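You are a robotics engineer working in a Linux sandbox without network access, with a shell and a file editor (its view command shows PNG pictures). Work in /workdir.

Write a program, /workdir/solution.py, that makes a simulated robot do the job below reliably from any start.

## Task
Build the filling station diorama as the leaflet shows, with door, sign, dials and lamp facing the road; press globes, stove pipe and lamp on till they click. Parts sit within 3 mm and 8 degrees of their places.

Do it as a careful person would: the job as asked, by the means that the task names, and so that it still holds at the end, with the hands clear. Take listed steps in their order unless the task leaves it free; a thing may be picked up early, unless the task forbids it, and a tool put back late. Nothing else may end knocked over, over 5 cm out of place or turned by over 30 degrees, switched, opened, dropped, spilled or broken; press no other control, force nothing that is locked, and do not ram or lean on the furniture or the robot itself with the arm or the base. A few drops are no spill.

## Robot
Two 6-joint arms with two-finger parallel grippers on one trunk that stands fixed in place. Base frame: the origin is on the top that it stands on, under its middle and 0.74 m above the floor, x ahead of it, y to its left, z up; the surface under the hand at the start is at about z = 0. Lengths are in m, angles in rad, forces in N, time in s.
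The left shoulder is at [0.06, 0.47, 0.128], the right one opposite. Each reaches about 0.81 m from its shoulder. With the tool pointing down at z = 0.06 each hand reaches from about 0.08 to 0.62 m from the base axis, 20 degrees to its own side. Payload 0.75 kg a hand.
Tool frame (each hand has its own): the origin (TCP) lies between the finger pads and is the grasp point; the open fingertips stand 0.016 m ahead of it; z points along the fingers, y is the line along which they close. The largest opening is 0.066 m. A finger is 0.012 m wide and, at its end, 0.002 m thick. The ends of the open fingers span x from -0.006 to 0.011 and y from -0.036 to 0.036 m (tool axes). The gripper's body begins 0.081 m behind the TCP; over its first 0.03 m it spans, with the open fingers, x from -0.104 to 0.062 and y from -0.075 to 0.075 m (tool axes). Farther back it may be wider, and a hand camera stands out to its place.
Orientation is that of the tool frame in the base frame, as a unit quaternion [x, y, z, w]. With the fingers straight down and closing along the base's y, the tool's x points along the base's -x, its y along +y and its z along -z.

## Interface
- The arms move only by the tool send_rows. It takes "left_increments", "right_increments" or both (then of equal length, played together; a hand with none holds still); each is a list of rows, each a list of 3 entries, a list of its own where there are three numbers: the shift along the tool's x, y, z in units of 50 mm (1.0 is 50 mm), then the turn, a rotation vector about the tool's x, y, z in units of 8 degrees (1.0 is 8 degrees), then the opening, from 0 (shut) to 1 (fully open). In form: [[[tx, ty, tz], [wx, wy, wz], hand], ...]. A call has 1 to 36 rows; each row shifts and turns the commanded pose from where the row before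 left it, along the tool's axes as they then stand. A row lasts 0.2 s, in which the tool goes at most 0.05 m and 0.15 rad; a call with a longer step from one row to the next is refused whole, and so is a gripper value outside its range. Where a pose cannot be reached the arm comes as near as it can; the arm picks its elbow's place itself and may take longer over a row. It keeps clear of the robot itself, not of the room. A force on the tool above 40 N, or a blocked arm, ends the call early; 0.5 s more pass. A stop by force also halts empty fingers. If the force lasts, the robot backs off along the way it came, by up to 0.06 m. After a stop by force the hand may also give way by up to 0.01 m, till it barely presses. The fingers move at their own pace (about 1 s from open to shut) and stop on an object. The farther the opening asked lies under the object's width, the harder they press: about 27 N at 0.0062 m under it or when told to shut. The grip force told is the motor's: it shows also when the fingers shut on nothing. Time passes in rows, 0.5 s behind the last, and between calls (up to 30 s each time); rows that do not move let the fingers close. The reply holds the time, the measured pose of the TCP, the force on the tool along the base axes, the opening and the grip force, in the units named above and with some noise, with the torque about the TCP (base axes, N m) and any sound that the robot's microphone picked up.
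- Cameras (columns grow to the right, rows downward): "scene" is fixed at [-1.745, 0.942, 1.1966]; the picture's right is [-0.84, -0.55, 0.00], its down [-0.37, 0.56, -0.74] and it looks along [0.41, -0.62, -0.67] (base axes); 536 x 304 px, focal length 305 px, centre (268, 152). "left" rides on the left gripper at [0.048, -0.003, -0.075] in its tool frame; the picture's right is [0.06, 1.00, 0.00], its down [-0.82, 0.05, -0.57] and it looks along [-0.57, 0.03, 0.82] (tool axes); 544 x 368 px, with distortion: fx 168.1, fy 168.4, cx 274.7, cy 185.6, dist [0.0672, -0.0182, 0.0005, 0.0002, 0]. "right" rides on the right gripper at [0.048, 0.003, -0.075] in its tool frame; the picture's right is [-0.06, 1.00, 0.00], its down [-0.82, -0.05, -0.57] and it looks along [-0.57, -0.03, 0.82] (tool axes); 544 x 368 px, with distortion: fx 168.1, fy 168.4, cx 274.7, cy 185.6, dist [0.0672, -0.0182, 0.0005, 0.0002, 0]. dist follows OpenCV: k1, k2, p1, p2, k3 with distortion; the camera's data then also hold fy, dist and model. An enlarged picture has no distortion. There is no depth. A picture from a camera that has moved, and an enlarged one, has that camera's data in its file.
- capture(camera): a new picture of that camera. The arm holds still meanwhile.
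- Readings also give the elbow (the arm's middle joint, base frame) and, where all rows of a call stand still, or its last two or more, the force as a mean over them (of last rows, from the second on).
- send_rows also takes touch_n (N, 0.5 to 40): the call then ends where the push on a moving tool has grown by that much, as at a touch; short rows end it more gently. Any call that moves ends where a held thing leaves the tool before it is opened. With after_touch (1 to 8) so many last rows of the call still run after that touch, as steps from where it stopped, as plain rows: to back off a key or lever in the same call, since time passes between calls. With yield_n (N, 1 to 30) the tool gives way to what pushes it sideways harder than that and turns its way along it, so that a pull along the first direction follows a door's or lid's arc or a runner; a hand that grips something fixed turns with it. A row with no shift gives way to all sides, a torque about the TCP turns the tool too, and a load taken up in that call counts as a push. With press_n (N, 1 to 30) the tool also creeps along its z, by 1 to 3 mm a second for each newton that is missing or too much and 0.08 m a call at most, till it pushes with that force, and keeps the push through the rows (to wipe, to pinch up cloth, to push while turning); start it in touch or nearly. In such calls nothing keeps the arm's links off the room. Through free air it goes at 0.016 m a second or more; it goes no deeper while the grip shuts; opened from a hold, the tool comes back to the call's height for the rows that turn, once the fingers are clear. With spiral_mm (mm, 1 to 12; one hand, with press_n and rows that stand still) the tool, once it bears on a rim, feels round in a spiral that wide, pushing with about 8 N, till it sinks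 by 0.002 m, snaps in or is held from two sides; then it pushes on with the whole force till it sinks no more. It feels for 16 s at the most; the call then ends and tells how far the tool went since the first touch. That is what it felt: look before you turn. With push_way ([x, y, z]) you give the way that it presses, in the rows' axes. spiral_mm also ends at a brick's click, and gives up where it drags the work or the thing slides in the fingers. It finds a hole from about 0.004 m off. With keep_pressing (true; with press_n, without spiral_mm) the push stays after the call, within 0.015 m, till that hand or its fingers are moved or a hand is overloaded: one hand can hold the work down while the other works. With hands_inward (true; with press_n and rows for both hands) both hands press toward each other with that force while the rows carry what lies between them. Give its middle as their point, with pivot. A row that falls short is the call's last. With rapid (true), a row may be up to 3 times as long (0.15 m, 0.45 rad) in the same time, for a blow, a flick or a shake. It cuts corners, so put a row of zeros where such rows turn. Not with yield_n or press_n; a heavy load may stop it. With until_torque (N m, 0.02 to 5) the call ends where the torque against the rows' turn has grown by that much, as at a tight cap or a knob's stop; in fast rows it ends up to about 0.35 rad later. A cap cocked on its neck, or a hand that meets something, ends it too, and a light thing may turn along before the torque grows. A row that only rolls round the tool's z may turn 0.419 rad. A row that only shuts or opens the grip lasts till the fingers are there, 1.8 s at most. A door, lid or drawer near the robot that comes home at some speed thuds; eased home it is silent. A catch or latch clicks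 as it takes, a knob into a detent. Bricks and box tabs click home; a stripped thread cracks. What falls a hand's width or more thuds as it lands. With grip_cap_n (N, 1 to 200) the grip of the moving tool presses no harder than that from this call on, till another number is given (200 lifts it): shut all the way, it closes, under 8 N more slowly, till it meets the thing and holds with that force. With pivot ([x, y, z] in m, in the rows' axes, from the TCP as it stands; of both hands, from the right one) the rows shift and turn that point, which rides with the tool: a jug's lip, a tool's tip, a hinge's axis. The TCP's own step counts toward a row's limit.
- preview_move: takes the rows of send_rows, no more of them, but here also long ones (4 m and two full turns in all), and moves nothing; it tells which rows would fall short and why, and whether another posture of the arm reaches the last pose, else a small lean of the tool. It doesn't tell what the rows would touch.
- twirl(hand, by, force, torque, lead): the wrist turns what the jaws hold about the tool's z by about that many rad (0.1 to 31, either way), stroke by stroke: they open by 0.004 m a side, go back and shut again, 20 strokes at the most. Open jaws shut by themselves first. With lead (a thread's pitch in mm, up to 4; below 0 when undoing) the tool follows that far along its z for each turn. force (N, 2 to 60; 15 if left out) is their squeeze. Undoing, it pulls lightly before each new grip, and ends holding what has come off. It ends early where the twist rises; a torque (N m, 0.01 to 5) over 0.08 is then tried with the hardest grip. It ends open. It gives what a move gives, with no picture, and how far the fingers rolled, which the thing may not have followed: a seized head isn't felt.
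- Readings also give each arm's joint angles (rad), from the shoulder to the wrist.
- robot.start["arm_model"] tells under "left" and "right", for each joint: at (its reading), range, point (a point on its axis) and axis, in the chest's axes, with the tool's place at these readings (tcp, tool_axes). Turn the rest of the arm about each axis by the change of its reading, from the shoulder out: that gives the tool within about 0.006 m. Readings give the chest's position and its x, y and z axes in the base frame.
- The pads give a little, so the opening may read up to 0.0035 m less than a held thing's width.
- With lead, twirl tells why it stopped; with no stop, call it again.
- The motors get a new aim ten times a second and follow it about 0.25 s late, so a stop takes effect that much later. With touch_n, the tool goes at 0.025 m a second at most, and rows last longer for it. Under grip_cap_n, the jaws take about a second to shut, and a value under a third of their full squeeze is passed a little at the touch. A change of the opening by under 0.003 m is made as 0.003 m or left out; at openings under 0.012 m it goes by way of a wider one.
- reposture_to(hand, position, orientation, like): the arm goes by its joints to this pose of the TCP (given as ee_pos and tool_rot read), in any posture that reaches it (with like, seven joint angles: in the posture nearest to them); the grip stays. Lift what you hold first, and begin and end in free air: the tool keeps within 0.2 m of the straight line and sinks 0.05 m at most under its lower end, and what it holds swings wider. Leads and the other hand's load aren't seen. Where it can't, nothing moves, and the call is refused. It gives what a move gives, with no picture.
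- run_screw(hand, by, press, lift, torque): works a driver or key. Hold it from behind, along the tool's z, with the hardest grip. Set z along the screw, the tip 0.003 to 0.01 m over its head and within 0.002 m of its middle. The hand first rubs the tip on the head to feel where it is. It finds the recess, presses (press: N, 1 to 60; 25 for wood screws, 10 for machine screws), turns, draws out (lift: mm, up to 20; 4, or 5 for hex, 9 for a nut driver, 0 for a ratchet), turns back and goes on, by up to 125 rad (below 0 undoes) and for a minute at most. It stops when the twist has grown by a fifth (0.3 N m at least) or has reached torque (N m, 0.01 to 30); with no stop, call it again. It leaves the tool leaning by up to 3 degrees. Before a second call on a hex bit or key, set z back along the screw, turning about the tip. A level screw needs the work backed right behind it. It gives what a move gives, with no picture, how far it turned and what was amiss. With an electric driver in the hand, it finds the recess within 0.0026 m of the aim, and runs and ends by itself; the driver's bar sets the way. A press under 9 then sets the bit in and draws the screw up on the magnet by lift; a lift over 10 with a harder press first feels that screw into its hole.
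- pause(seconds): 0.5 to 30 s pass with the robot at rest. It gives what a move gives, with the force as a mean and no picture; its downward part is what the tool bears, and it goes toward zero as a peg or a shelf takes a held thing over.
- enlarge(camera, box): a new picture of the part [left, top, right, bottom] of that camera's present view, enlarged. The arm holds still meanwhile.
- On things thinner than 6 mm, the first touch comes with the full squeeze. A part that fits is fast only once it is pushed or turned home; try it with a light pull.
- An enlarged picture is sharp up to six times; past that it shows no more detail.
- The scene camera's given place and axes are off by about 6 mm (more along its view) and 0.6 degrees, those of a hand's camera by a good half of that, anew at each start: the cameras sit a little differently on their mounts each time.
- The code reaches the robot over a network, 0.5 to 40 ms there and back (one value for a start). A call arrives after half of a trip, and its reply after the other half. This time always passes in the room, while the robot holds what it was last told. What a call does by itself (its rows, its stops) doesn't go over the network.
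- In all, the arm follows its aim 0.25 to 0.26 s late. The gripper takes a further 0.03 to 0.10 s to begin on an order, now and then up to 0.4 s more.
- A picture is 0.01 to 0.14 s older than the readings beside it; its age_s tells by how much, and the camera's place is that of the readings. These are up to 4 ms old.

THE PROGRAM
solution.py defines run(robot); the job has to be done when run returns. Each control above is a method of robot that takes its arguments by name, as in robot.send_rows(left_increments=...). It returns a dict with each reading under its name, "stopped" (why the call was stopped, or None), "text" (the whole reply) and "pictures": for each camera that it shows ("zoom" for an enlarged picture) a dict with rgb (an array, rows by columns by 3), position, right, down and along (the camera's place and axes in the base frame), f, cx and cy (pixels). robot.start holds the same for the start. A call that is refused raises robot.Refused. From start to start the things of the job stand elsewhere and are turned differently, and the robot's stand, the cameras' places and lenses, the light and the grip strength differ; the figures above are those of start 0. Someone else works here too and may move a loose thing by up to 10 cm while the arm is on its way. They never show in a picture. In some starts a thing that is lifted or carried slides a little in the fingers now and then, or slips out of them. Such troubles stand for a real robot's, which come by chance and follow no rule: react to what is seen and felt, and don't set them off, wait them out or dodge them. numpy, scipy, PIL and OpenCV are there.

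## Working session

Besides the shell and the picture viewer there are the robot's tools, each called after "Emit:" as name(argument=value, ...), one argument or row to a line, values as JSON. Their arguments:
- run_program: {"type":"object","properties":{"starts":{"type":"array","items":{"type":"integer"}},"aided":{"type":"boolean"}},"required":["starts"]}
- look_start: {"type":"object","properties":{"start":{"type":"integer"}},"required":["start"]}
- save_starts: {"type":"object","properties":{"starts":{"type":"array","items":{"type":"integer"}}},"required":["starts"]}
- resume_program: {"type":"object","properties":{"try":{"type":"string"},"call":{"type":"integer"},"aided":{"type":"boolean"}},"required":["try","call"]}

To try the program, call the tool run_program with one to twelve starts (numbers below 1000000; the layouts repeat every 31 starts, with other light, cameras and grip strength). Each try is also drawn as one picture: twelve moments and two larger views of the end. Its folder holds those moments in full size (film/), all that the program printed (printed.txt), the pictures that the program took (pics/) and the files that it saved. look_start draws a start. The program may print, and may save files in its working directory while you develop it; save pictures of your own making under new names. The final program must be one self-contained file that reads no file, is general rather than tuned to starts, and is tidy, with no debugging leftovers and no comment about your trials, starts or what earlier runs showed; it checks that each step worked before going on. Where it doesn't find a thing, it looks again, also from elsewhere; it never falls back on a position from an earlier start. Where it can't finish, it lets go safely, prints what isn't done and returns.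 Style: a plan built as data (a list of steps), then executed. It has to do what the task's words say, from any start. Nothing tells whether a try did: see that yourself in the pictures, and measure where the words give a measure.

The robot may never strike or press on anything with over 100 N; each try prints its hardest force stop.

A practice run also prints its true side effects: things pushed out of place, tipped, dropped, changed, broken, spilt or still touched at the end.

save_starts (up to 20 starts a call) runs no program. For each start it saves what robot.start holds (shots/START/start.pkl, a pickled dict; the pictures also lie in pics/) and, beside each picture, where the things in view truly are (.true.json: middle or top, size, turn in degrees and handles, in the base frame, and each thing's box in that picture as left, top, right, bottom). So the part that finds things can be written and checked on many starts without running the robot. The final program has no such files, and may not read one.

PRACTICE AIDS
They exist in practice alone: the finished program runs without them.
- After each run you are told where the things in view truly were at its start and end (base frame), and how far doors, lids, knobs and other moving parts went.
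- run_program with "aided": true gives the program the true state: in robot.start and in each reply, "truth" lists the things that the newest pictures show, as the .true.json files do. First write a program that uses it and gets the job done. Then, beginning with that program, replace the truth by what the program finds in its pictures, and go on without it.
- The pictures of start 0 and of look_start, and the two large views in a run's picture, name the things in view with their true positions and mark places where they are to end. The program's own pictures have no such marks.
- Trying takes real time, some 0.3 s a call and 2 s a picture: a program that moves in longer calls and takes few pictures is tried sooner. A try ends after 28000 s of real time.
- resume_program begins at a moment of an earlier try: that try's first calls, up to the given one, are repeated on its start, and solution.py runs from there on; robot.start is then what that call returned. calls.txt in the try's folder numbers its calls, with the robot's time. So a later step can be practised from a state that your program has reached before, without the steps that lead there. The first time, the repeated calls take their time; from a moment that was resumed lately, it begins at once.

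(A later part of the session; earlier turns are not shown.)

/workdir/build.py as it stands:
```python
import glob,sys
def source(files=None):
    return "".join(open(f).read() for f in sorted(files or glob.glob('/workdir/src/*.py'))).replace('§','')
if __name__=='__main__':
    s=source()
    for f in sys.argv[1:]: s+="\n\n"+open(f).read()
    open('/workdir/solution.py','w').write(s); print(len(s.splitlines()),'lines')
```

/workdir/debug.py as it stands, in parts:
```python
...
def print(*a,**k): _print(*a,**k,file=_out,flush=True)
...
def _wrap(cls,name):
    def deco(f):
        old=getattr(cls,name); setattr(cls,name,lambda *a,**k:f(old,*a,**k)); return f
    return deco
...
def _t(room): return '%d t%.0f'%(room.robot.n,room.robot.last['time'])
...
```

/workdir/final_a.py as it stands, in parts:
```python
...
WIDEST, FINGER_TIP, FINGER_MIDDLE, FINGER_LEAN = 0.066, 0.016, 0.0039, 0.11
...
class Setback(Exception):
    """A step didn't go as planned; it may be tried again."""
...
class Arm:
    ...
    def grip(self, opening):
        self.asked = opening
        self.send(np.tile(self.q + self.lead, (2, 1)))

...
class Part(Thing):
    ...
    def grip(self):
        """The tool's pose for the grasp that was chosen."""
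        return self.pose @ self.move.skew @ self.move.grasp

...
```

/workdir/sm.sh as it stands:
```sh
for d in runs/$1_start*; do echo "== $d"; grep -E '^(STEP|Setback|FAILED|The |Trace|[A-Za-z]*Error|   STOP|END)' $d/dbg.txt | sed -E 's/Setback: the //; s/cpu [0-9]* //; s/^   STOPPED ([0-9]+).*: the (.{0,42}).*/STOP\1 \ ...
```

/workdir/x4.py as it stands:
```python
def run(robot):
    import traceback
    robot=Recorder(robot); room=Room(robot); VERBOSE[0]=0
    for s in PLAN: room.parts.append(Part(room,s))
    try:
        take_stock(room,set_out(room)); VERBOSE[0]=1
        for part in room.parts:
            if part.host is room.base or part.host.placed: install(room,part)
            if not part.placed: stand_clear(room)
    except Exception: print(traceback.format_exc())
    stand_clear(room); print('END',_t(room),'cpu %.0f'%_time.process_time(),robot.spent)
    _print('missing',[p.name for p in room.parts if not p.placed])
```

Emit:
run_program(
  starts=[0,5,13,23,28,30],
)

```text
start 0: the program ran to its end; ended at 10 s after 3 calls; force stops 0; side effects: none; picture: runs/031_start0/film.png
truly, at the start (base frame, m): shop counter middle [0.271, 0.322, 0.024], turned -171.0 degrees; brick back wall middle [0.477, 0.261, 0.047], turned -90.0 degrees; brick side wall middle [0.405, 0.286, 0.047], turned -90.0 degrees; brick side wall middle [0.333, 0.286, 0.047], turned -90.0 degrees; shop front middle [0.345, 0.166, 0.047], turned 0.0 degrees; flat roof middle [0.475, -0.284, 0.02], turned 96.0 degrees; garage sign middle [0.477, 0.151, 0.024], turned -90.0 degrees; pump island middle [0.36, -0.304, 0.019], turned 86.0 degrees; red petrol pump middle [0.162, -0.326, 0.009], turned 96.0 degrees; yellow petrol pump middle [0.249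, -0.313, 0.04], turned 29.0 degrees; oil drum middle [0.267, -0.358, 0.025], turned -119.0 degrees; picket fence middle [0.247, 0.146, 0.029], turned -90.0 degrees; stove pipe middle [0.325, -0.413, 0.017], turned 108.0 degrees; pump globe middle [0.336, 0.199, 0.018], turned 69.0 degrees; pump globe middle [0.26, -0.005, 0.018], turned -153.0 degrees; street lamp middle [0.22, -0.412, 0.013], turned -174.0 degrees
truly, at the end (base frame, m): shop counter middle [0.271, 0.322, 0.024], turned -171.0 degrees; brick back wall middle [0.477, 0.261, 0.047], turned -90.0 degrees; brick side wall middle [0.405, 0.286, 0.047], turned -90.0 degrees; brick side wall middle [0.333, 0.286, 0.047], turned -90.0 degrees; shop front middle [0.345, 0.166, 0.047], turned 0.0 degrees; flat roof middle [0.475, -0.284, 0.02], turned 96.0 degrees; garage sign middle [0.477, 0.151, 0.024], turned -90.0 degrees; pump island middle [0.36, -0.304, 0.019], turned 86.0 degrees; red petrol pump middle [0.162, -0.326, 0.009], turned 96.0 degrees; yellow petrol pump middle [0.249, -0.313, 0.04], turned 29.0 degrees; oil drum middle [0.267, -0.358, 0.025], turned -119.0 degrees; picket fence middle [0.247, 0.146, 0.029], turned -90.0 degrees; stove pipe middle [0.325, -0.413, 0.017], turned 108.0 degrees; pump globe middle [0.336, 0.199, 0.018], turned 69.0 degrees; pump globe middle [0.26, -0.005, 0.018], turned -153.0 degrees; street lamp middle [0.22, -0.412, 0.013], turned -174.0 degrees

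start 5: the program ran to its end; ended at 10 s after 3 calls; force stops 0; side effects: none; picture: runs/031_start5/film.png
truly, at the start (base frame, m): shop counter middle [0.319, 0.256, 0.024], turned 100.0 degrees; brick back wall middle [0.427, 0.211, 0.047], turned -90.0 degrees; brick side wall middle [0.355, 0.236, 0.047], turned -90.0 degrees; brick side wall middle [0.283, 0.236, 0.047], turned -90.0 degrees; shop front middle [0.295, 0.116, 0.047], turned 0.0 degrees; flat roof middle [0.407, -0.359, 0.02], turned -88.0 degrees; garage sign middle [0.427, 0.101, 0.024], turned -90.0 degrees; pump island middle [0.291, -0.316, 0.019], turned 126.0 degrees; red petrol pump middle [0.192, -0.155, 0.04], turned -116.0 degrees; yellow petrol pump middle [0.212, -0.36, 0.04], turned 30.0 degrees; oil drum middle [0.239, -0.489, 0.025], turned 36.0 degrees; picket fence middle [0.197, 0.096, 0.029], turned -90.0 degrees; stove pipe middle [0.33, -0.47, 0.017], turned 37.0 degrees; pump globe middle [0.174, -0.088, 0.018], turned 85.0 degrees; pump globe middle [0.173, -0.301, 0.018], turned 146.0 degrees; street lamp middle [0.463, -0.454, 0.013], turned 49.0 degrees
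truly, at the end (base frame, m): shop counter middle [0.319, 0.256, 0.024], turned 100.0 degrees; brick back wall middle [0.427, 0.211, 0.047], turned -90.0 degrees; brick side wall middle [0.355, 0.236, 0.047], turned -90.0 degrees; brick side wall middle [0.283, 0.236, 0.047], turned -90.0 degrees; shop front middle [0.295, 0.116, 0.047], turned 0.0 degrees; flat roof middle [0.407, -0.359, 0.02], turned -88.0 degrees; garage sign middle [0.427, 0.101, 0.024], turned -90.0 degrees; pump island middle [0.291, -0.316, 0.019], turned 126.0 degrees; red petrol pump middle [0.192, -0.155, 0.04], turned -116.0 degrees; picket fence middle [0.197, 0.096, 0.029], turned -90.0 degrees; pump globe middle [0.174, -0.088, 0.018], turned 85.0 degrees; pump globe middle [0.173, -0.301, 0.018], turned 146.0 degrees; street lamp middle [0.463, -0.454, 0.013], turned 49.0 degrees; diorama base middle [0.325, -0.109, 0.059], turned -90.0 degrees; blue project board middle [0.315, -0.109, 0.01], turned -90.0 degrees; diorama leaflet middle [0.59, -0.094, 0.133], turned -92.0 degrees

start 13: the program ran to its end; ended at 10 s after 4 calls; force stops 0; side effects: none; picture: runs/031_start13/film.png
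truly, at the start (base frame, m): shop counter middle [0.209, 0.413, 0.01], turned 2.0 degrees; brick back wall middle [0.427, 0.311, 0.047], turned -90.0 degrees; brick side wall middle [0.355, 0.336, 0.047], turned -90.0 degrees; brick side wall middle [0.283, 0.336, 0.047], turned -90.0 degrees; shop front middle [0.295, 0.216, 0.047], turned 0.0 degrees; flat roof middle [0.407, -0.259, 0.02], turned -88.0 degrees; garage sign middle [0.427, 0.201, 0.024], turned -90.0 degrees; pump island middle [0.287, -0.217, 0.019], turned -26.0 degrees; red petrol pump middle [0.191, -0.092, 0.04], turned -123.0 degrees; yellow petrol pump middle [0.18, -0.142, 0.04], turned -24.0 degrees; oil drum middle [0.183, -0.326, 0.025], turned 104.0 degrees; picket fence middle [0.197, 0.196, 0.029], turned -90.0 degrees; stove pipe middle [0.265, -0.346, 0.017], turned 175.0 degrees; pump globe middle [0.282, 0.178, 0.018], turned 31.0 degrees; pump globe middle [0.168, -0.27, 0.018], turned 136.0 degrees; street lamp middle [0.322, -0.341, 0.017], turned 137.0 degrees
truly, at the end (base frame, m): shop counter middle [0.209, 0.413, 0.01], turned 2.0 degrees; brick back wall middle [0.427, 0.311, 0.047], turned -90.0 degrees; brick side wall middle [0.355, 0.336, 0.047], turned -90.0 degrees; brick side wall middle [0.283, 0.336, 0.047], turned -90.0 degrees; shop front middle [0.295, 0.216, 0.047], turned 0.0 degrees; flat roof middle [0.407, -0.259, 0.02], turned -88.0 degrees; garage sign middle [0.427, 0.201, 0.024], turned -90.0 degrees; pump island middle [0.287, -0.217, 0.019], turned -26.0 degrees; red petrol pump middle [0.191, -0.092, 0.04], turned -123.0 degrees; yellow petrol pump middle [0.18, -0.142, 0.04], turned -24.0 degrees; picket fence middle [0.197, 0.196,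 0.029], turned -90.0 degrees; pump globe middle [0.282, 0.178, 0.018], turned 31.0 degrees; street lamp middle [0.322, -0.341, 0.017], turned 137.0 degrees; diorama base middle [0.325, -0.009, 0.059], turned -90.0 degrees; diorama leaflet middle [0.596, -0.042, 0.133], turned -90.0 degrees; blue project board middle [0.315, -0.009, 0.01], turned -90.0 degrees

start 23: the program ran to its end; ended at 10 s after 3 calls; force stops 0; side effects: none; picture: runs/031_start23/film.png
truly, at the start (base frame, m): shop counter middle [0.216, 0.279, 0.024], turned -116.0 degrees; brick back wall middle [0.477, 0.211, 0.047], turned -90.0 degrees; brick side wall middle [0.405, 0.236, 0.047], turned -90.0 degrees; brick side wall middle [0.333, 0.236, 0.047], turned -90.0 degrees; shop front middle [0.345, 0.116, 0.047], turned 0.0 degrees; flat roof middle [0.457, -0.359, 0.02], turned -88.0 degrees; garage sign middle [0.477, 0.101, 0.024], turned -90.0 degrees; pump island middle [0.342, -0.32, 0.019], turned 132.0 degrees; red petrol pump middle [0.267, -0.324, 0.04], turned -8.0 degrees; yellow petrol pump middle [0.171, -0.162, 0.011], turned -34.0 degrees; oil drum middle [0.251, -0.497, 0.025], turned 162.0 degrees; picket fence middle [0.247, 0.096, 0.029], turned -90.0 degrees; stove pipe middle [0.289, -0.47, 0.017], turned -173.0 degrees; pump globe middle [0.197, -0.302, 0.013], turned 83.0 degrees; pump globe middle [0.225, -0.352, 0.018], turned 162.0 degrees; street lamp middle [0.367, -0.414, 0.017], turned -28.0 degrees
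truly, at the end (base frame, m): shop counter middle [0.216, 0.279, 0.024], turned -116.0 degrees; brick back wall middle [0.477, 0.211, 0.047], turned -90.0 degrees; brick side wall middle [0.405, 0.236, 0.047], turned -90.0 degrees; brick side wall middle [0.333, 0.236, 0.047], turned -90.0 degrees; shop front middle [0.345, 0.116, 0.047], turned 0.0 degrees; flat roof middle [0.457, -0.359, 0.02], turned -88.0 degrees; garage sign middle [0.477, 0.101, 0.024], turned -90.0 degrees; pump island middle [0.342, -0.32, 0.019], turned 132.0 degrees; picket fence middle [0.247, 0.096, 0.029], turned -90.0 degrees; street lamp middle [0.367, -0.414, 0.017], turned -28.0 degrees; diorama base middle [0.375, -0.109, 0.059], turned -90.0 degrees; blue project board middle [0.365, -0.109, 0.01], turned -90.0 degrees; diorama leaflet middle [0.645, -0.167, 0.133], turned -92.0 degrees

start 28: the program ran to its end; ended at 10 s after 3 calls; force stops 0; side effects: none; picture: runs/031_start28/film.png
truly, at the start (base frame, m): shop counter middle [0.253, 0.321, 0.024], turned -84.0 degrees; brick back wall middle [0.477, 0.311, 0.047], turned -90.0 degrees; brick side wall middle [0.405, 0.336, 0.047], turned -90.0 degrees; brick side wall middle [0.333, 0.336, 0.047], turned -90.0 degrees; shop front middle [0.345, 0.216, 0.047], turned 0.0 degrees; flat roof middle [0.457, -0.259, 0.02], turned -88.0 degrees; garage sign middle [0.477, 0.201, 0.024], turned -90.0 degrees; pump island middle [0.323, -0.2, 0.019], turned 29.0 degrees; red petrol pump middle [0.235, -0.267, 0.04], turned 11.0 degrees; yellow petrol pump middle [0.299, -0.281, 0.04], turned 16.0 degrees; picket fence middle [0.247, 0.196, 0.029], turned -90.0 degrees; stove pipe middle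 [0.317, -0.35, 0.017], turned 175.0 degrees; pump globe middle [0.233, 0.074, 0.018], turned -141.0 degrees; pump globe middle [0.34, 0.259, 0.018], turned 123.0 degrees; street lamp middle [0.203, -0.395, 0.009], turned -139.0 degrees; diorama base middle [0.375, -0.009, 0.059], turned -90.0 degrees
truly, at the end (base frame, m): shop counter middle [0.253, 0.321, 0.024], turned -84.0 degrees; brick back wall middle [0.477, 0.311, 0.047], turned -90.0 degrees; brick side wall middle [0.405, 0.336, 0.047], turned -90.0 degrees; brick side wall middle [0.333, 0.336, 0.047], turned -90.0 degrees; shop front middle [0.345, 0.216, 0.047], turned 0.0 degrees; flat roof middle [0.457, -0.259, 0.02], turned -88.0 degrees; garage sign middle [0.477, 0.201, 0.024], turned -90.0 degrees; pump island middle [0.323, -0.2, 0.019], turned 29.0 degrees; oil drum middle [0.48, -0.367, 0.025], turned -147.0 degrees; picket fence middle [0.247, 0.196, 0.029], turned -90.0 degrees; pump globe middle [0.233, 0.074, 0.018], turned -141.0 degrees; pump globe middle [0.34, 0.259, 0.018], turned 123.0 degrees; diorama base middle [0.375, -0.009, 0.059], turned -90.0 degrees; blue project board middle [0.365, -0.009, 0.01], turned -90.0 degrees; diorama leaflet middle [0.637, 0.032, 0.133], turned -91.0 degrees

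start 30: the program ran to its end; ended at 11 s after 4 calls; force stops 0; side effects: none; picture: runs/031_start30/film.png
truly, at the start (base frame, m): shop counter middle [0.209, 0.345, 0.021], turned 138.0 degrees; brick back wall middle [0.427, 0.261, 0.047], turned -90.0 degrees; brick side wall middle [0.355, 0.286, 0.047], turned -90.0 degrees; brick side wall middle [0.283, 0.286, 0.047], turned -90.0 degrees; shop front middle [0.295, 0.166, 0.047], turned 0.0 degrees; flat roof middle [0.407, -0.309, 0.02], turned -88.0 degrees; garage sign middle [0.427, 0.151, 0.024], turned -90.0 degrees; pump island middle [0.31, -0.304, 0.019], turned 86.0 degrees; oil drum middle [0.274, -0.441, 0.025], turned 67.0 degrees; picket fence middle [0.197, 0.146, 0.029], turned -90.0 degrees; stove pipe middle [0.24, -0.357, 0.017], turned 93.0 degrees; street lamp middle [0.466, -0.442, 0.013], turned 20.0 degrees; diorama base middle [0.325, -0.059, 0.059], turned -90.0 degrees; blue project board middle [0.315, -0.059, 0.01], turned -90.0 degrees; diorama leaflet middle [0.601, -0.035, 0.133], turned -90.0 degrees
truly, at the end (base frame, m): shop counter middle [0.209, 0.345, 0.021], turned 138.0 degrees; brick back wall middle [0.427, 0.261, 0.047], turned -90.0 degrees; brick side wall middle [0.355, 0.286, 0.047], turned -90.0 degrees; brick side wall middle [0.283, 0.286, 0.047], turned -90.0 degrees; shop front middle [0.295, 0.166, 0.047], turned 0.0 degrees; flat roof middle [0.407, -0.309, 0.02], turned -88.0 degrees; garage sign middle [0.427, 0.151, 0.024], turned -90.0 degrees; pump island middle [0.31, -0.304, 0.019], turned 86.0 degrees; picket fence middle [0.197, 0.146, 0.029], turned -90.0 degrees; street lamp middle [0.466, -0.442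, 0.013], turned 20.0 degrees; diorama base middle [0.325, -0.059, 0.059], turned -90.0 degrees; diorama leaflet middle [0.601, -0.035, 0.133], turned -90.0 degrees; blue project board middle [0.315, -0.059, 0.01], turned -90.0 degrees
```

```bash
cd /workdir && cp final_a.py solution.py && python -c "
import cv2,numpy as np
I=[cv2.resize(cv2.imread(f'runs/031_start{n}/leaf0.png'),(544,368)) for n in (0,5,13,23,28,30)]
cv2.imwrite('v/a.png',np.vstack([np.hstack(I[:3]),np.hstack(I[3:])]))"
```

```text
(no output)
```

View /workdir/v/a.png

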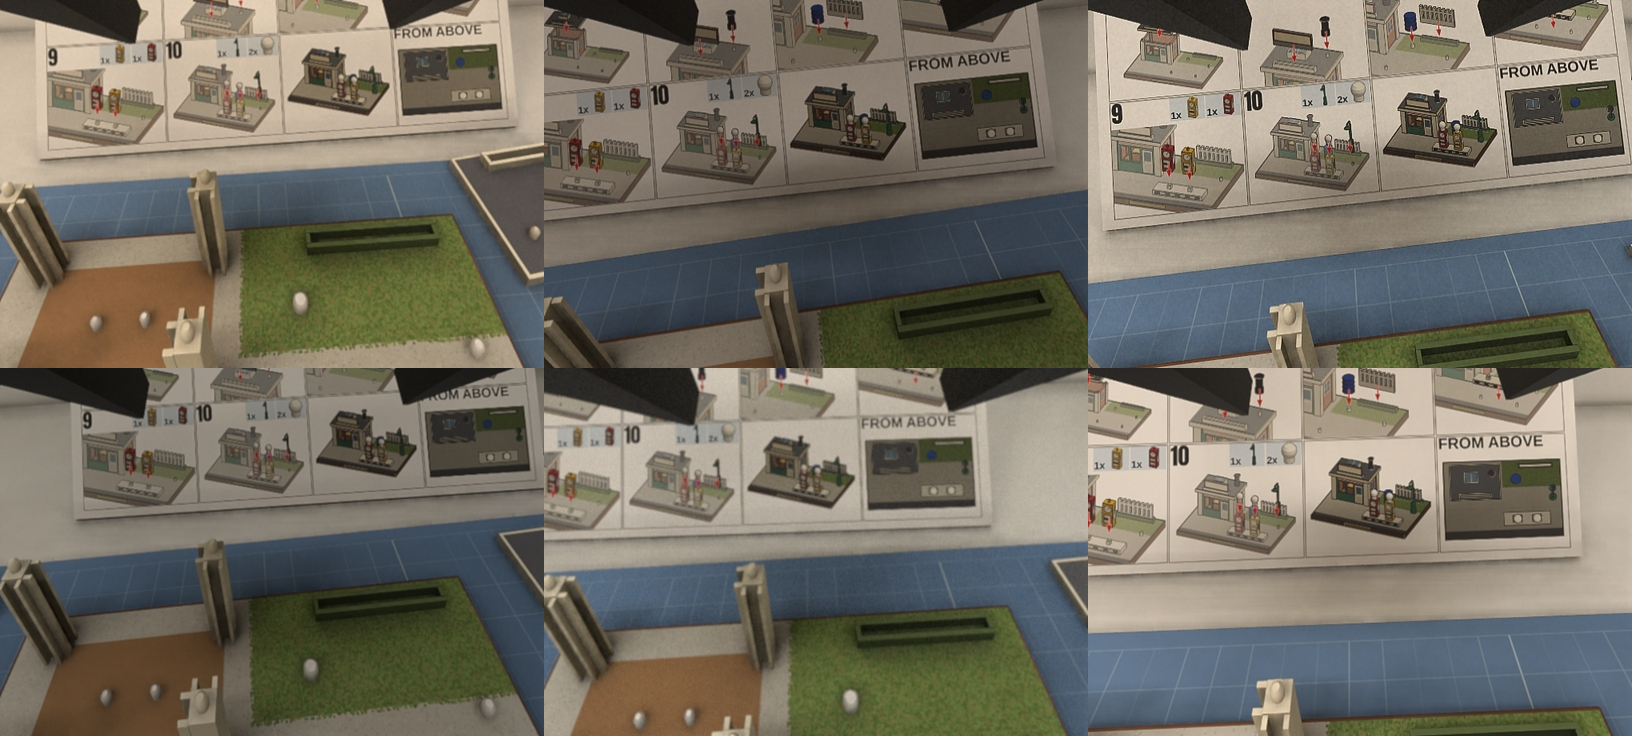

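```bash
cd /workdir
cat > x8.py <<'E'
_dropped=set(); _rng=np.random.default_rng(int(_time.time()*1000)%100000)
@_wrap(Arm,'go')
def _(old,arm,path):
    p=arm.held; who=_sys._getframe(2).f_code.co_name
    if p and p.name not in _dropped and not p.kind.racked and len(path)>3 and (who=='swing' or _rng.random()<0.3):
        _dropped.add(p.name); old(arm,path[:_rng.integers(len(path)//2 if who!='swing' else 2,len(path))])
        print('DROP',_t(arm.room),p.name,who,(p.middle*1e3).round())
        arm.grip(min(arm.opening+0.012,WIDEST)); arm.grip(0.0)
        raise Setback('dropped on purpose')
    return old(arm,path)
E
python build.py debug.py x8.py x4.py
```

```text
2801 lines
```

Emit:
run_program(
  starts=[57,58,60,76,54,50],
)

```text
start 57: the program ran to its end; ended at 1772 s after 1126 calls; force stops 0; side effects: none; picture: runs/032_start57/film.png
truly, at the start (base frame, m): shop counter middle [0.232, 0.395, 0.021], turned -72.0 degrees; brick back wall middle [0.427, 0.311, 0.047], turned -90.0 degrees; brick side wall middle [0.355, 0.336, 0.047], turned -90.0 degrees; brick side wall middle [0.283, 0.336, 0.047], turned -90.0 degrees; shop front middle [0.295, 0.216, 0.047], turned 0.0 degrees; flat roof middle [0.158, -0.274, 0.019], turned -178.0 degrees; garage sign middle [0.427, 0.201, 0.024], turned -90.0 degrees; pump island middle [0.395, -0.271, 0.019], turned -49.0 degrees; red petrol pump middle [0.262, -0.258, 0.04], turned 163.0 degrees; yellow petrol pump middle [0.208, -0.164, 0.04], turned -60.0 degrees; oil drum middle [0.447, -0.449, 0.012], turned -4.0 degrees; picket fence middle [0.197, 0.196, 0.029], turned -90.0 degrees; stove pipe middle [0.324, -0.426, 0.008], turned 101.0 degrees; street lamp middle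 [0.376, -0.36, 0.017], turned -126.0 degrees; diorama base middle [0.325, -0.009, 0.059], turned -90.0 degrees; blue project board middle [0.315, -0.009, 0.01], turned -90.0 degrees
truly, at the end (base frame, m): brick side wall middle [0.366, 0.006, 0.063], turned -180.0 degrees; brick side wall middle [0.367, 0.106, 0.063], turned 0.0 degrees; shop front middle [0.335, 0.056, 0.063], turned -90.0 degrees; flat roof middle [0.366, 0.056, 0.112], turned -90.0 degrees; garage sign middle [0.335, 0.057, 0.125], turned -89.0 degrees; pump island middle [0.28, -0.064, 0.035], turned -90.0 degrees; red petrol pump middle [0.279, -0.041, 0.067], turned -90.0 degrees; yellow petrol pump middle [0.279, -0.088, 0.067], turned -90.0 degrees; oil drum middle [0.372, -0.041, 0.041], turned -104.0 degrees; picket fence middle [0.402, -0.089, 0.045], turned -90.0 degrees; stove pipe middle [0.386, 0.017, 0.129], turned 178.0 degrees; pump globe middle [0.283, -0.113, 0.049], turned 99.0 degrees; pump globe middle [0.279, -0.041, 0.104], turned -157.0 degrees; street lamp middle [0.338, -0.127, 0.078], turned -89.0 degrees
missing ["yellow pump's globe"]

start 58: the program ran to its end; ended at 1803 s after 1115 calls; force stops 0; side effects: none; picture: runs/032_start58/film.png
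truly, at the start (base frame, m): shop counter middle [0.253, 0.293, 0.024], turned -15.0 degrees; brick back wall middle [0.477, 0.311, 0.047], turned -90.0 degrees; brick side wall middle [0.405, 0.336, 0.047], turned -90.0 degrees; brick side wall middle [0.333, 0.336, 0.047], turned -90.0 degrees; shop front middle [0.345, 0.216, 0.047], turned 0.0 degrees; flat roof middle [0.457, -0.259, 0.02], turned -88.0 degrees; garage sign middle [0.477, 0.201, 0.024], turned -90.0 degrees; pump island middle [0.36, -0.254, 0.019], turned 86.0 degrees; red petrol pump middle [0.254, -0.201, 0.04], turned -118.0 degrees; yellow petrol pump middle [0.265, -0.253, 0.04], turned -176.0 degrees; oil drum middle [0.308, -0.368, 0.025], turned -91.0 degrees; picket fence middle [0.247, 0.196, 0.029], turned -90.0 degrees; stove pipe middle [0.52, -0.343, 0.013], turned 142.0 degrees; pump globe middle [0.353, 0.178, 0.018], turned -56.0 degrees; pump globe middle [0.254, -0.133, 0.018], turned 100.0 degrees; street lamp middle [0.224, -0.386, 0.014], turned -82.0 degrees
truly, at the end (base frame, m): brick side wall middle [0.416, 0.106, 0.063], turned 180.0 degrees; brick side wall middle [0.416, 0.006, 0.063], turned -180.0 degrees; shop front middle [0.385, 0.056, 0.063], turned -90.0 degrees; flat roof middle [0.416, 0.056, 0.112], turned -90.0 degrees; garage sign middle [0.385, 0.056, 0.125], turned -90.0 degrees; pump island middle [0.329, -0.064, 0.035], turned -90.0 degrees; red petrol pump middle [0.329, -0.041, 0.067], turned -90.0 degrees; yellow petrol pump middle [0.329, -0.087, 0.067], turned -90.0 degrees; oil drum middle [0.421, -0.041, 0.041], turned -56.0 degrees; picket fence middle [0.451, -0.089, 0.045], turned -90.0 degrees; stove pipe middle [0.436, 0.016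, 0.129], turned -177.0 degrees; pump globe middle [0.329, -0.041, 0.104], turned -78.0 degrees; pump globe middle [0.329, -0.087, 0.104], turned 91.0 degrees; street lamp middle [0.387, -0.127, 0.078], turned -89.0 degrees
missing []

start 60: the program ran to its end; ended at 1938 s after 1168 calls; force stops 0; side effects: none; picture: runs/032_start60/film.png
truly, at the start (base frame, m): shop counter middle [0.438, 0.314, 0.024], turned -73.0 degrees; brick back wall middle [0.477, 0.311, 0.047], turned -90.0 degrees; brick side wall middle [0.405, 0.336, 0.047], turned -90.0 degrees; brick side wall middle [0.333, 0.336, 0.047], turned -90.0 degrees; shop front middle [0.345, 0.216, 0.047], turned 0.0 degrees; flat roof middle [0.457, -0.259, 0.02], turned -88.0 degrees; garage sign middle [0.477, 0.201, 0.024], turned -90.0 degrees; pump island middle [0.36, -0.254, 0.019], turned 86.0 degrees; red petrol pump middle [0.288, -0.275, 0.04], turned 168.0 degrees; yellow petrol pump middle [0.158, -0.231, 0.009], turned -82.0 degrees; oil drum middle [0.269, -0.396, 0.025], turned -102.0 degrees; picket fence middle [0.247, 0.196, 0.029], turned -90.0 degrees; stove pipe middle [0.469, -0.48, 0.008], turned 109.0 degrees; pump globe middle [0.251, -0.023, 0.018], turned -3.0 degrees; pump globe middle [0.239, -0.142, 0.018], turned -42.0 degrees; street lamp middle [0.485, -0.35, 0.017], turned 111.0 degrees
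truly, at the end (base frame, m): shop counter middle [0.259, 0.266, 0.024], turned -155.0 degrees; brick side wall middle [0.416, 0.006, 0.063], turned 180.0 degrees; shop front middle [0.386, 0.056, 0.063], turned -90.0 degrees; flat roof middle [0.417, 0.055, 0.112], turned -90.0 degrees; garage sign middle [0.386, 0.056, 0.125], turned -90.0 degrees; pump island middle [0.329, -0.064, 0.035], turned -90.0 degrees; red petrol pump middle [0.329, -0.041, 0.067], turned -90.0 degrees; yellow petrol pump middle [0.329, -0.088, 0.067], turned -90.0 degrees; oil drum middle [0.421, -0.041, 0.041], turned -177.0 degrees; picket fence middle [0.451, -0.09, 0.045], turned -90.0 degrees; stove pipe middle [0.437, 0.015, 0.129], turned 157.0 degrees; pump globe middle [0.329, -0.088, 0.104], turned 140.0 degrees; pump globe middle [0.329, -0.041, 0.104], turned 90.0 degrees; street lamp middle [0.387, -0.127, 0.078], turned -93.0 degrees
missing ['counter']

start 76: the program ran to its end; ended at 2121 s after 1136 calls; force stops 0; side effects: none; picture: runs/032_start76/film.png
truly, at the start (base frame, m): shop counter middle [0.241, 0.265, 0.024], turned -14.0 degrees; brick back wall middle [0.427, 0.261, 0.047], turned -90.0 degrees; brick side wall middle [0.355, 0.286, 0.047], turned -90.0 degrees; brick side wall middle [0.283, 0.286, 0.047], turned -90.0 degrees; shop front middle [0.295, 0.166, 0.047], turned 0.0 degrees; flat roof middle [0.407, -0.309, 0.02], turned -88.0 degrees; garage sign middle [0.427, 0.151, 0.024], turned -90.0 degrees; pump island middle [0.31, -0.304, 0.019], turned 86.0 degrees; red petrol pump middle [0.206, 0.043, 0.04], turned 43.0 degrees; yellow petrol pump middle [0.256, -0.33, 0.04], turned 122.0 degrees;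 oil drum middle [0.216, -0.381, 0.025], turned 12.0 degrees; picket fence middle [0.197, 0.146, 0.029], turned -90.0 degrees; stove pipe middle [0.209, -0.456, 0.013], turned -92.0 degrees; pump globe middle [0.197, -0.15, 0.018], turned 155.0 degrees; street lamp middle [0.479, -0.383, 0.013], turned 57.0 degrees; diorama base middle [0.325, -0.059, 0.059], turned -90.0 degrees
truly, at the end (base frame, m): shop counter middle [0.369, 0.006, 0.04], turned -90.0 degrees; brick side wall middle [0.366, 0.056, 0.063], turned 180.0 degrees; brick side wall middle [0.366, -0.043, 0.063], turned 180.0 degrees; shop front middle [0.335, 0.006, 0.063], turned -90.0 degrees; flat roof middle [0.366, 0.006, 0.112], turned -90.0 degrees; garage sign middle [0.335, 0.007, 0.125], turned -90.0 degrees; pump island middle [0.279, -0.113, 0.035], turned 90.0 degrees; red petrol pump middle [0.279, -0.09, 0.067], turned -90.0 degrees; yellow petrol pump middle [0.279, -0.137, 0.067], turned -88.0 degrees; oil drum middle [0.371, -0.091, 0.041], turned 131.0 degrees; picket fence middle [0.401, -0.139, 0.045], turned -90.0 degrees; stove pipe middle [0.386, -0.034, 0.129], turned 178.0 degrees; pump globe middle [0.279, -0.09, 0.104], turned -95.0 degrees; pump globe middle [0.279, -0.137, 0.104], turned -4.0 degrees; street lamp middle [0.337, -0.177, 0.078], turned -90.0 degrees; diorama base middle [0.325, -0.059, 0.059], turned -90.0 degrees
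missing []

start 54: the program ran to its end; ended at 2032 s after 1125 calls; force stops 0; side effects: none; picture: runs/032_start54/film.png
truly, at the start (base frame, m): shop counter middle [0.216, 0.279, 0.024], turned -116.0 degrees; brick back wall middle [0.477, 0.211, 0.047], turned -90.0 degrees; brick side wall middle [0.405, 0.236, 0.047], turned -90.0 degrees; brick side wall middle [0.333, 0.236, 0.047], turned -90.0 degrees; shop front middle [0.345, 0.116, 0.047], turned 0.0 degrees; flat roof middle [0.457, -0.359, 0.02], turned -88.0 degrees; garage sign middle [0.477, 0.101, 0.024], turned -90.0 degrees; pump island middle [0.342, -0.32, 0.019], turned 132.0 degrees; red petrol pump middle [0.267, -0.324, 0.04], turned -8.0 degrees; yellow petrol pump middle [0.171, -0.162, 0.011], turned -34.0 degrees; picket fence middle [0.247, 0.096, 0.029], turned -90.0 degrees; stove pipe middle [0.289, -0.47, 0.017], turned -173.0 degrees; pump globe middle [0.197, -0.302, 0.013], turned 83.0 degrees; pump globe middle [0.225, -0.352, 0.018], turned 162.0 degrees; street lamp middle [0.367, -0.414, 0.017], turned -28.0 degrees; diorama base middle [0.375, -0.109, 0.059], turned -90.0 degrees
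truly, at the end (base frame, m): brick side wall middle [0.415, -0.095, 0.063], turned 180.0 degrees; brick side wall middle [0.416, 0.005, 0.063], turned 180.0 degrees; shop front middle [0.385, -0.045, 0.063], turned -90.0 degrees; flat roof middle [0.415, -0.045, 0.112], turned -90.0 degrees; garage sign middle [0.384, -0.045, 0.125], turned -90.0 degrees; pump island middle [0.329, -0.164, 0.035], turned 90.0 degrees; red petrol pump middle [0.329, -0.141, 0.067], turned -90.0 degrees; yellow petrol pump middle [0.329, -0.187, 0.067], turned -90.0 degrees; oil drum middle [0.42, -0.141, 0.041], turned 27.0 degrees; picket fence middle [0.45, -0.19, 0.045], turned -90.0 degrees; stove pipe middle [0.435, -0.085, 0.129], turned -155.0 degrees; pump globe middle [0.329, -0.187, 0.104], turned 117.0 degrees; pump globe middle [0.329, -0.141, 0.104], turned -86.0 degrees; street lamp middle [0.385, -0.228, 0.078], turned -89.0 degrees; diorama base middle [0.374, -0.109, 0.059], turned -90.0 degrees; blue project board middle [0.365, -0.109, 0.01], turned -90.0 degrees
missing []

start 50: the program ran to its end; ended at 1414 s after 915 calls; force stops 0; side effects: none; picture: runs/032_start50/film.png
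truly, at the start (base frame, m): shop counter middle [0.204, 0.334, 0.021], turned 174.0 degrees; brick back wall middle [0.477, 0.311, 0.047], turned -90.0 degrees; brick side wall middle [0.405, 0.336, 0.047], turned -90.0 degrees; brick side wall middle [0.333, 0.336, 0.047], turned -90.0 degrees; shop front middle [0.345, 0.216, 0.047], turned 0.0 degrees; flat roof middle [0.435, -0.286, 0.02], turned -1.0 degrees; garage sign middle [0.477, 0.201, 0.024], turned -90.0 degrees; pump island middle [0.317, -0.179, 0.019], turned 178.0 degrees; red petrol pump middle [0.244, -0.098, 0.04], turned -18.0 degrees; yellow petrol pump middle [0.281, -0.236, 0.04], turned 63.0 degrees; oil drum middle [0.311, -0.366, 0.025], turned 129.0 degrees; picket fence middle [0.247, 0.196, 0.029], turned -90.0 degrees; stove pipe middle [0.43, -0.354, 0.017], turned 24.0 degrees; pump globe middle [0.225, -0.201, 0.018], turned -110.0 degrees; pump globe middle [0.325, 0.168, 0.018], turned -162.0 degrees; street lamp middle [0.225, -0.387, 0.009], turned 59.0 degrees
truly, at the end (base frame, m): shop counter middle [0.418, 0.057, 0.04], turned -90.0 degrees; brick side wall middle [0.415, 0.107, 0.063], turned -180.0 degrees; brick side wall middle [0.416, 0.006, 0.063], turned -180.0 degrees; shop front middle [0.384, 0.056, 0.063], turned -90.0 degrees; flat roof middle [0.416, 0.057, 0.112], turned -90.0 degrees; garage sign middle [0.384, 0.057, 0.125], turned -90.0 degrees; pump island middle [0.329, -0.064, 0.035], turned -90.0 degrees; red petrol pump middle [0.329, -0.041, 0.067], turned -90.0 degrees; yellow petrol pump middle [0.329, -0.087, 0.067], turned -91.0 degrees; oil drum middle [0.421, -0.041, 0.041], turned -15.0 degrees; picket fence middle [0.451, -0.088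, 0.045], turned -90.0 degrees; stove pipe middle [0.436, 0.017, 0.129], turned 134.0 degrees; pump globe middle [0.329, -0.041, 0.104], turned 174.0 degrees; pump globe middle [0.329, -0.087, 0.104], turned -126.0 degrees; street lamp middle [0.191, -0.438, 0.008], turned -145.0 degrees
missing ['lamp']
```

```bash
cd /workdir && cp final_a.py solution.py; for d in runs/032_*; do echo "== $d"; grep -E "^(Setback|Traceback|DROP|FAILED|The )|Error" $d/dbg.txt | grep -v purpose | cut -c1-100 | sed 's/Setback: the/ -/' | uniq -c | sed 's/^ *1 //' ; done
```

```text
== runs/032_start50
DROP 50 t86 counter glide [207. 334.  40.]
DROP 325 t470 roof swing [418.  51. 187.]
DROP 433 t613 stove pipe swing [ 437. -339.   88.]
DROP 529 t764 oil drum glide [ 307. -367.   38.]
DROP 597 t888 pump island glide [ 314. -181.   38.]
DROP 654 t978 red pump glide [243. -98.  57.]
DROP 687 t1024 yellow pump glide [ 277. -239.   57.]
DROP 722 t1090 lamp swing [ 217. -385.  108.]
      6  - lamp cannot be gripped and carried as it seems to lie.
FAILED lamp
DROP 788 t1187 red pump's globe swing [ 235. -134.   94.]
 - yellow pump's globe is not where it was thought to be.
DROP 865 t1326 yellow pump's globe swing [353.  79. 154.]
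== runs/032_start54
DROP 51 t86 counter swing [238.  74. 155.]
DROP 336 t572 roof swing [ 467. -161.  137.]
DROP 405 t674 stove pipe swing [ 376. -175.  125.]
DROP 539 t907 oil drum glide [ 263. -497.   44.]
DROP 639 t1093 pump island swing [ 353. -266.  113.]
DROP 703 t1191 red pump glide [ 275. -323.   60.]
 - red pump has left the fingers.
DROP 821 t1486 yellow pump swing [ 329. -321.  129.]
DROP 888 t1589 lamp swing [ 377. -219.  154.]
DROP 1013 t1844 red pump's globe swing [ 244. -256.   95.]
DROP 1076 t1957 yellow pump's globe swing [ 247. -267.  129.]
== runs/032_start57
DROP 54 t94 counter swing [200. 311.  70.]
DROP 287 t417 roof glide [ 161. -275.   38.]
DROP 344 t495 stove pipe swing [ 371. -209.  130.]
DROP 471 t740 oil drum swing [ 320. -207.   98.]
 - oil drum is held the wrong way round.
DROP 604 t958 pump island swing [ 398. -263.   93.]
DROP 666 t1058 red pump swing [ 288. -142.  149.]
DROP 731 t1140 yellow pump swing [ 209. -160.  114.]
DROP 789 t1220 lamp glide [ 377. -356.   33.]
DROP 885 t1403 red pump's globe swing [210. -58.  71.]
DROP 954 t1517 yellow pump's globe swing [ 285. -109.  116.]
 - yellow pump's globe is not where it was thought to be.
The yellow pump's globe is nowhere to be seen.
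FAILED yellow pump's globe
== runs/032_start58
DROP 124 t170 counter glide [240. 294.  41.]
DROP 323 t477 roof swing [413.  59. 145.]
DROP 457 t684 stove pipe glide [ 528. -335.   35.]
DROP 584 t917 oil drum swing [ 408. -181.  137.]
DROP 705 t1101 pump island swing [ 369. -233.  112.]
DROP 776 t1207 red pump swing [ 309. -100.  145.]
DROP 839 t1316 yellow pump glide [ 272. -252.   63.]
 - lamp is not where it was thought to be.
DROP 908 t1421 lamp glide [ 269. -476.   25.]
DROP 973 t1532 red pump's globe swing [329. -31. 174.]
DROP 1038 t1652 yellow pump's globe swing [329. -89. 133.]
== runs/032_start60
DROP 92 t163 counter swing [274. 270. 116.]
 - counter is not where it was thought to be.
The counter is nowhere to be seen.
FAILED counter
DROP 472 t650 roof swing [471. -69. 131.]
DROP 534 t747 stove pipe swing [491. -68. 149.]
DROP 667 t983 oil drum glide [ 271. -394.   43.]
DROP 762 t1140 pump island glide [ 366. -253.   30.]
DROP 824 t1246 red pump swing [ 296. -270.  132.]
DROP 887 t1378 yellow pump swing [332. -85. 128.]
DROP 976 t1610 lamp swing [ 488. -351.  110.]
 - right arm has no room where it is to go.
DROP 1047 t1737 red pump's globe swing [ 250. -140.  110.]
DROP 1113 t1841 yellow pump's globe glide [261. -19.  44.]
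== runs/032_start76
DROP 53 t90 counter swing [251. 260. 119.]
DROP 288 t481 roof swing [ 413. -279.  119.]
      2  - stove pipe cannot be gripped and carried as it seems to lie.
DROP 374 t725 stove pipe glide [ 200. -453.   30.]
 - right arm did not get there: stopped in row 6 (right hand): the held thing left the too
DROP 526 t1019 oil drum swing [ 368. -107.  122.]
      2  - oil drum has caught on its seat.
DROP 699 t1313 pump island swing [ 306. -304.  111.]
 - fingers do not get round the red pump.
DROP 772 t1425 red pump swing [227.  30. 134.]
DROP 861 t1623 yellow pump swing [ 273. -256.  140.]
DROP 917 t1710 lamp glide [ 472. -385.   32.]
DROP 988 t1853 red pump's globe glide [ 171. -237.   32.]
DROP 1053 t1958 yellow pump's globe swing [ 278. -137.  148.]
```

```bash
cd /workdir && ls && cmp solution.py final_a.py && wc -l solution.py src/*.py && ls runs | tail -30
```

```text
an1.py
build.py
ck.py
crop.py
debug.py
dev.py
e1.py
e2.py
e3.py
e4.py
ed.py
exlib.py
fake.py
final_a.py
fitdims.py
jl.py
kin_test.py
lg.py
lib.py
mont.py
pal.py
pics
plot.py
rp.py
runs
rv.py
rv2.py
shots
show.py
sm.sh
solution.py
src
src_ctx10
src_ctx3
src_ctx4
src_ctx5
src_ctx6
src_ctx7
src_ctx8
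src_ctx9
st.py
start0
t1.py
t10.py
t11.py
t12.py
t13.py
t14.py
t15.py
t16.py
t2.py
t20.out
t20.py
t21.py
t22.py
t23.py
t24.py
t25.py
t26.py
t27.py
t28.py
t29.py
t3.py
t30.py
t30b.py
t31.py
t32.py
t33.py
t34.py
t35.py
t36.py
t37.py
t38.py
t39.py
t4.py
t40.py
t41.py
t42.py
t43.py
t44.py
t45.py
t46.py
t47.py
t48.py
t49.py
t5.py
t50.py
t51.py
t52.py
t53.py
t54.py
t55.py
t56.py
t57.py
t58.py
t59.py
t6.py
t60.py
t61.py
t62.py
t63.py
t64.py
t65.py
t66.py
t67.py
t68.py
t69.py
t7.py
t8.py
t9.py
tab.py
v
x1.py
x2.py
x3.py
x4.py
x5.py
x6.py
x7.py
x8.py
  2648 solution.py
    22 src/00_head.py
    59 src/05_paints.py
   213 src/10_geom.py
   190 src/20_models.py
    86 src/25_kit.py
   225 src/30_vision.py
   368 src/35_detect.py
   131 src/40_kin.py
    76 src/45_belief.py
   189 src/50_arm.py
   268 src/55_room.py
    49 src/58_parts.py
   151 src/60_survey.py
   158 src/65_grasp.py
   204 src/70_handle.py
   156 src/75_insert.py
    63 src/80_job.py
    40 src/90_plan.py
  5296 total
027_start76
027_start92
027_start93
028_start47
028_start53
028_start55
028_start64
028_start70
028_start73
028_start75
028_start79
028_start80
028_start83
029_start87
030_start2
031_start0
031_start13
031_start23
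031_start28
031_start30
031_start5
032_start50
032_start54
032_start57
032_start58
032_start60
032_start76
999_start0
999_start1
999_start3
```

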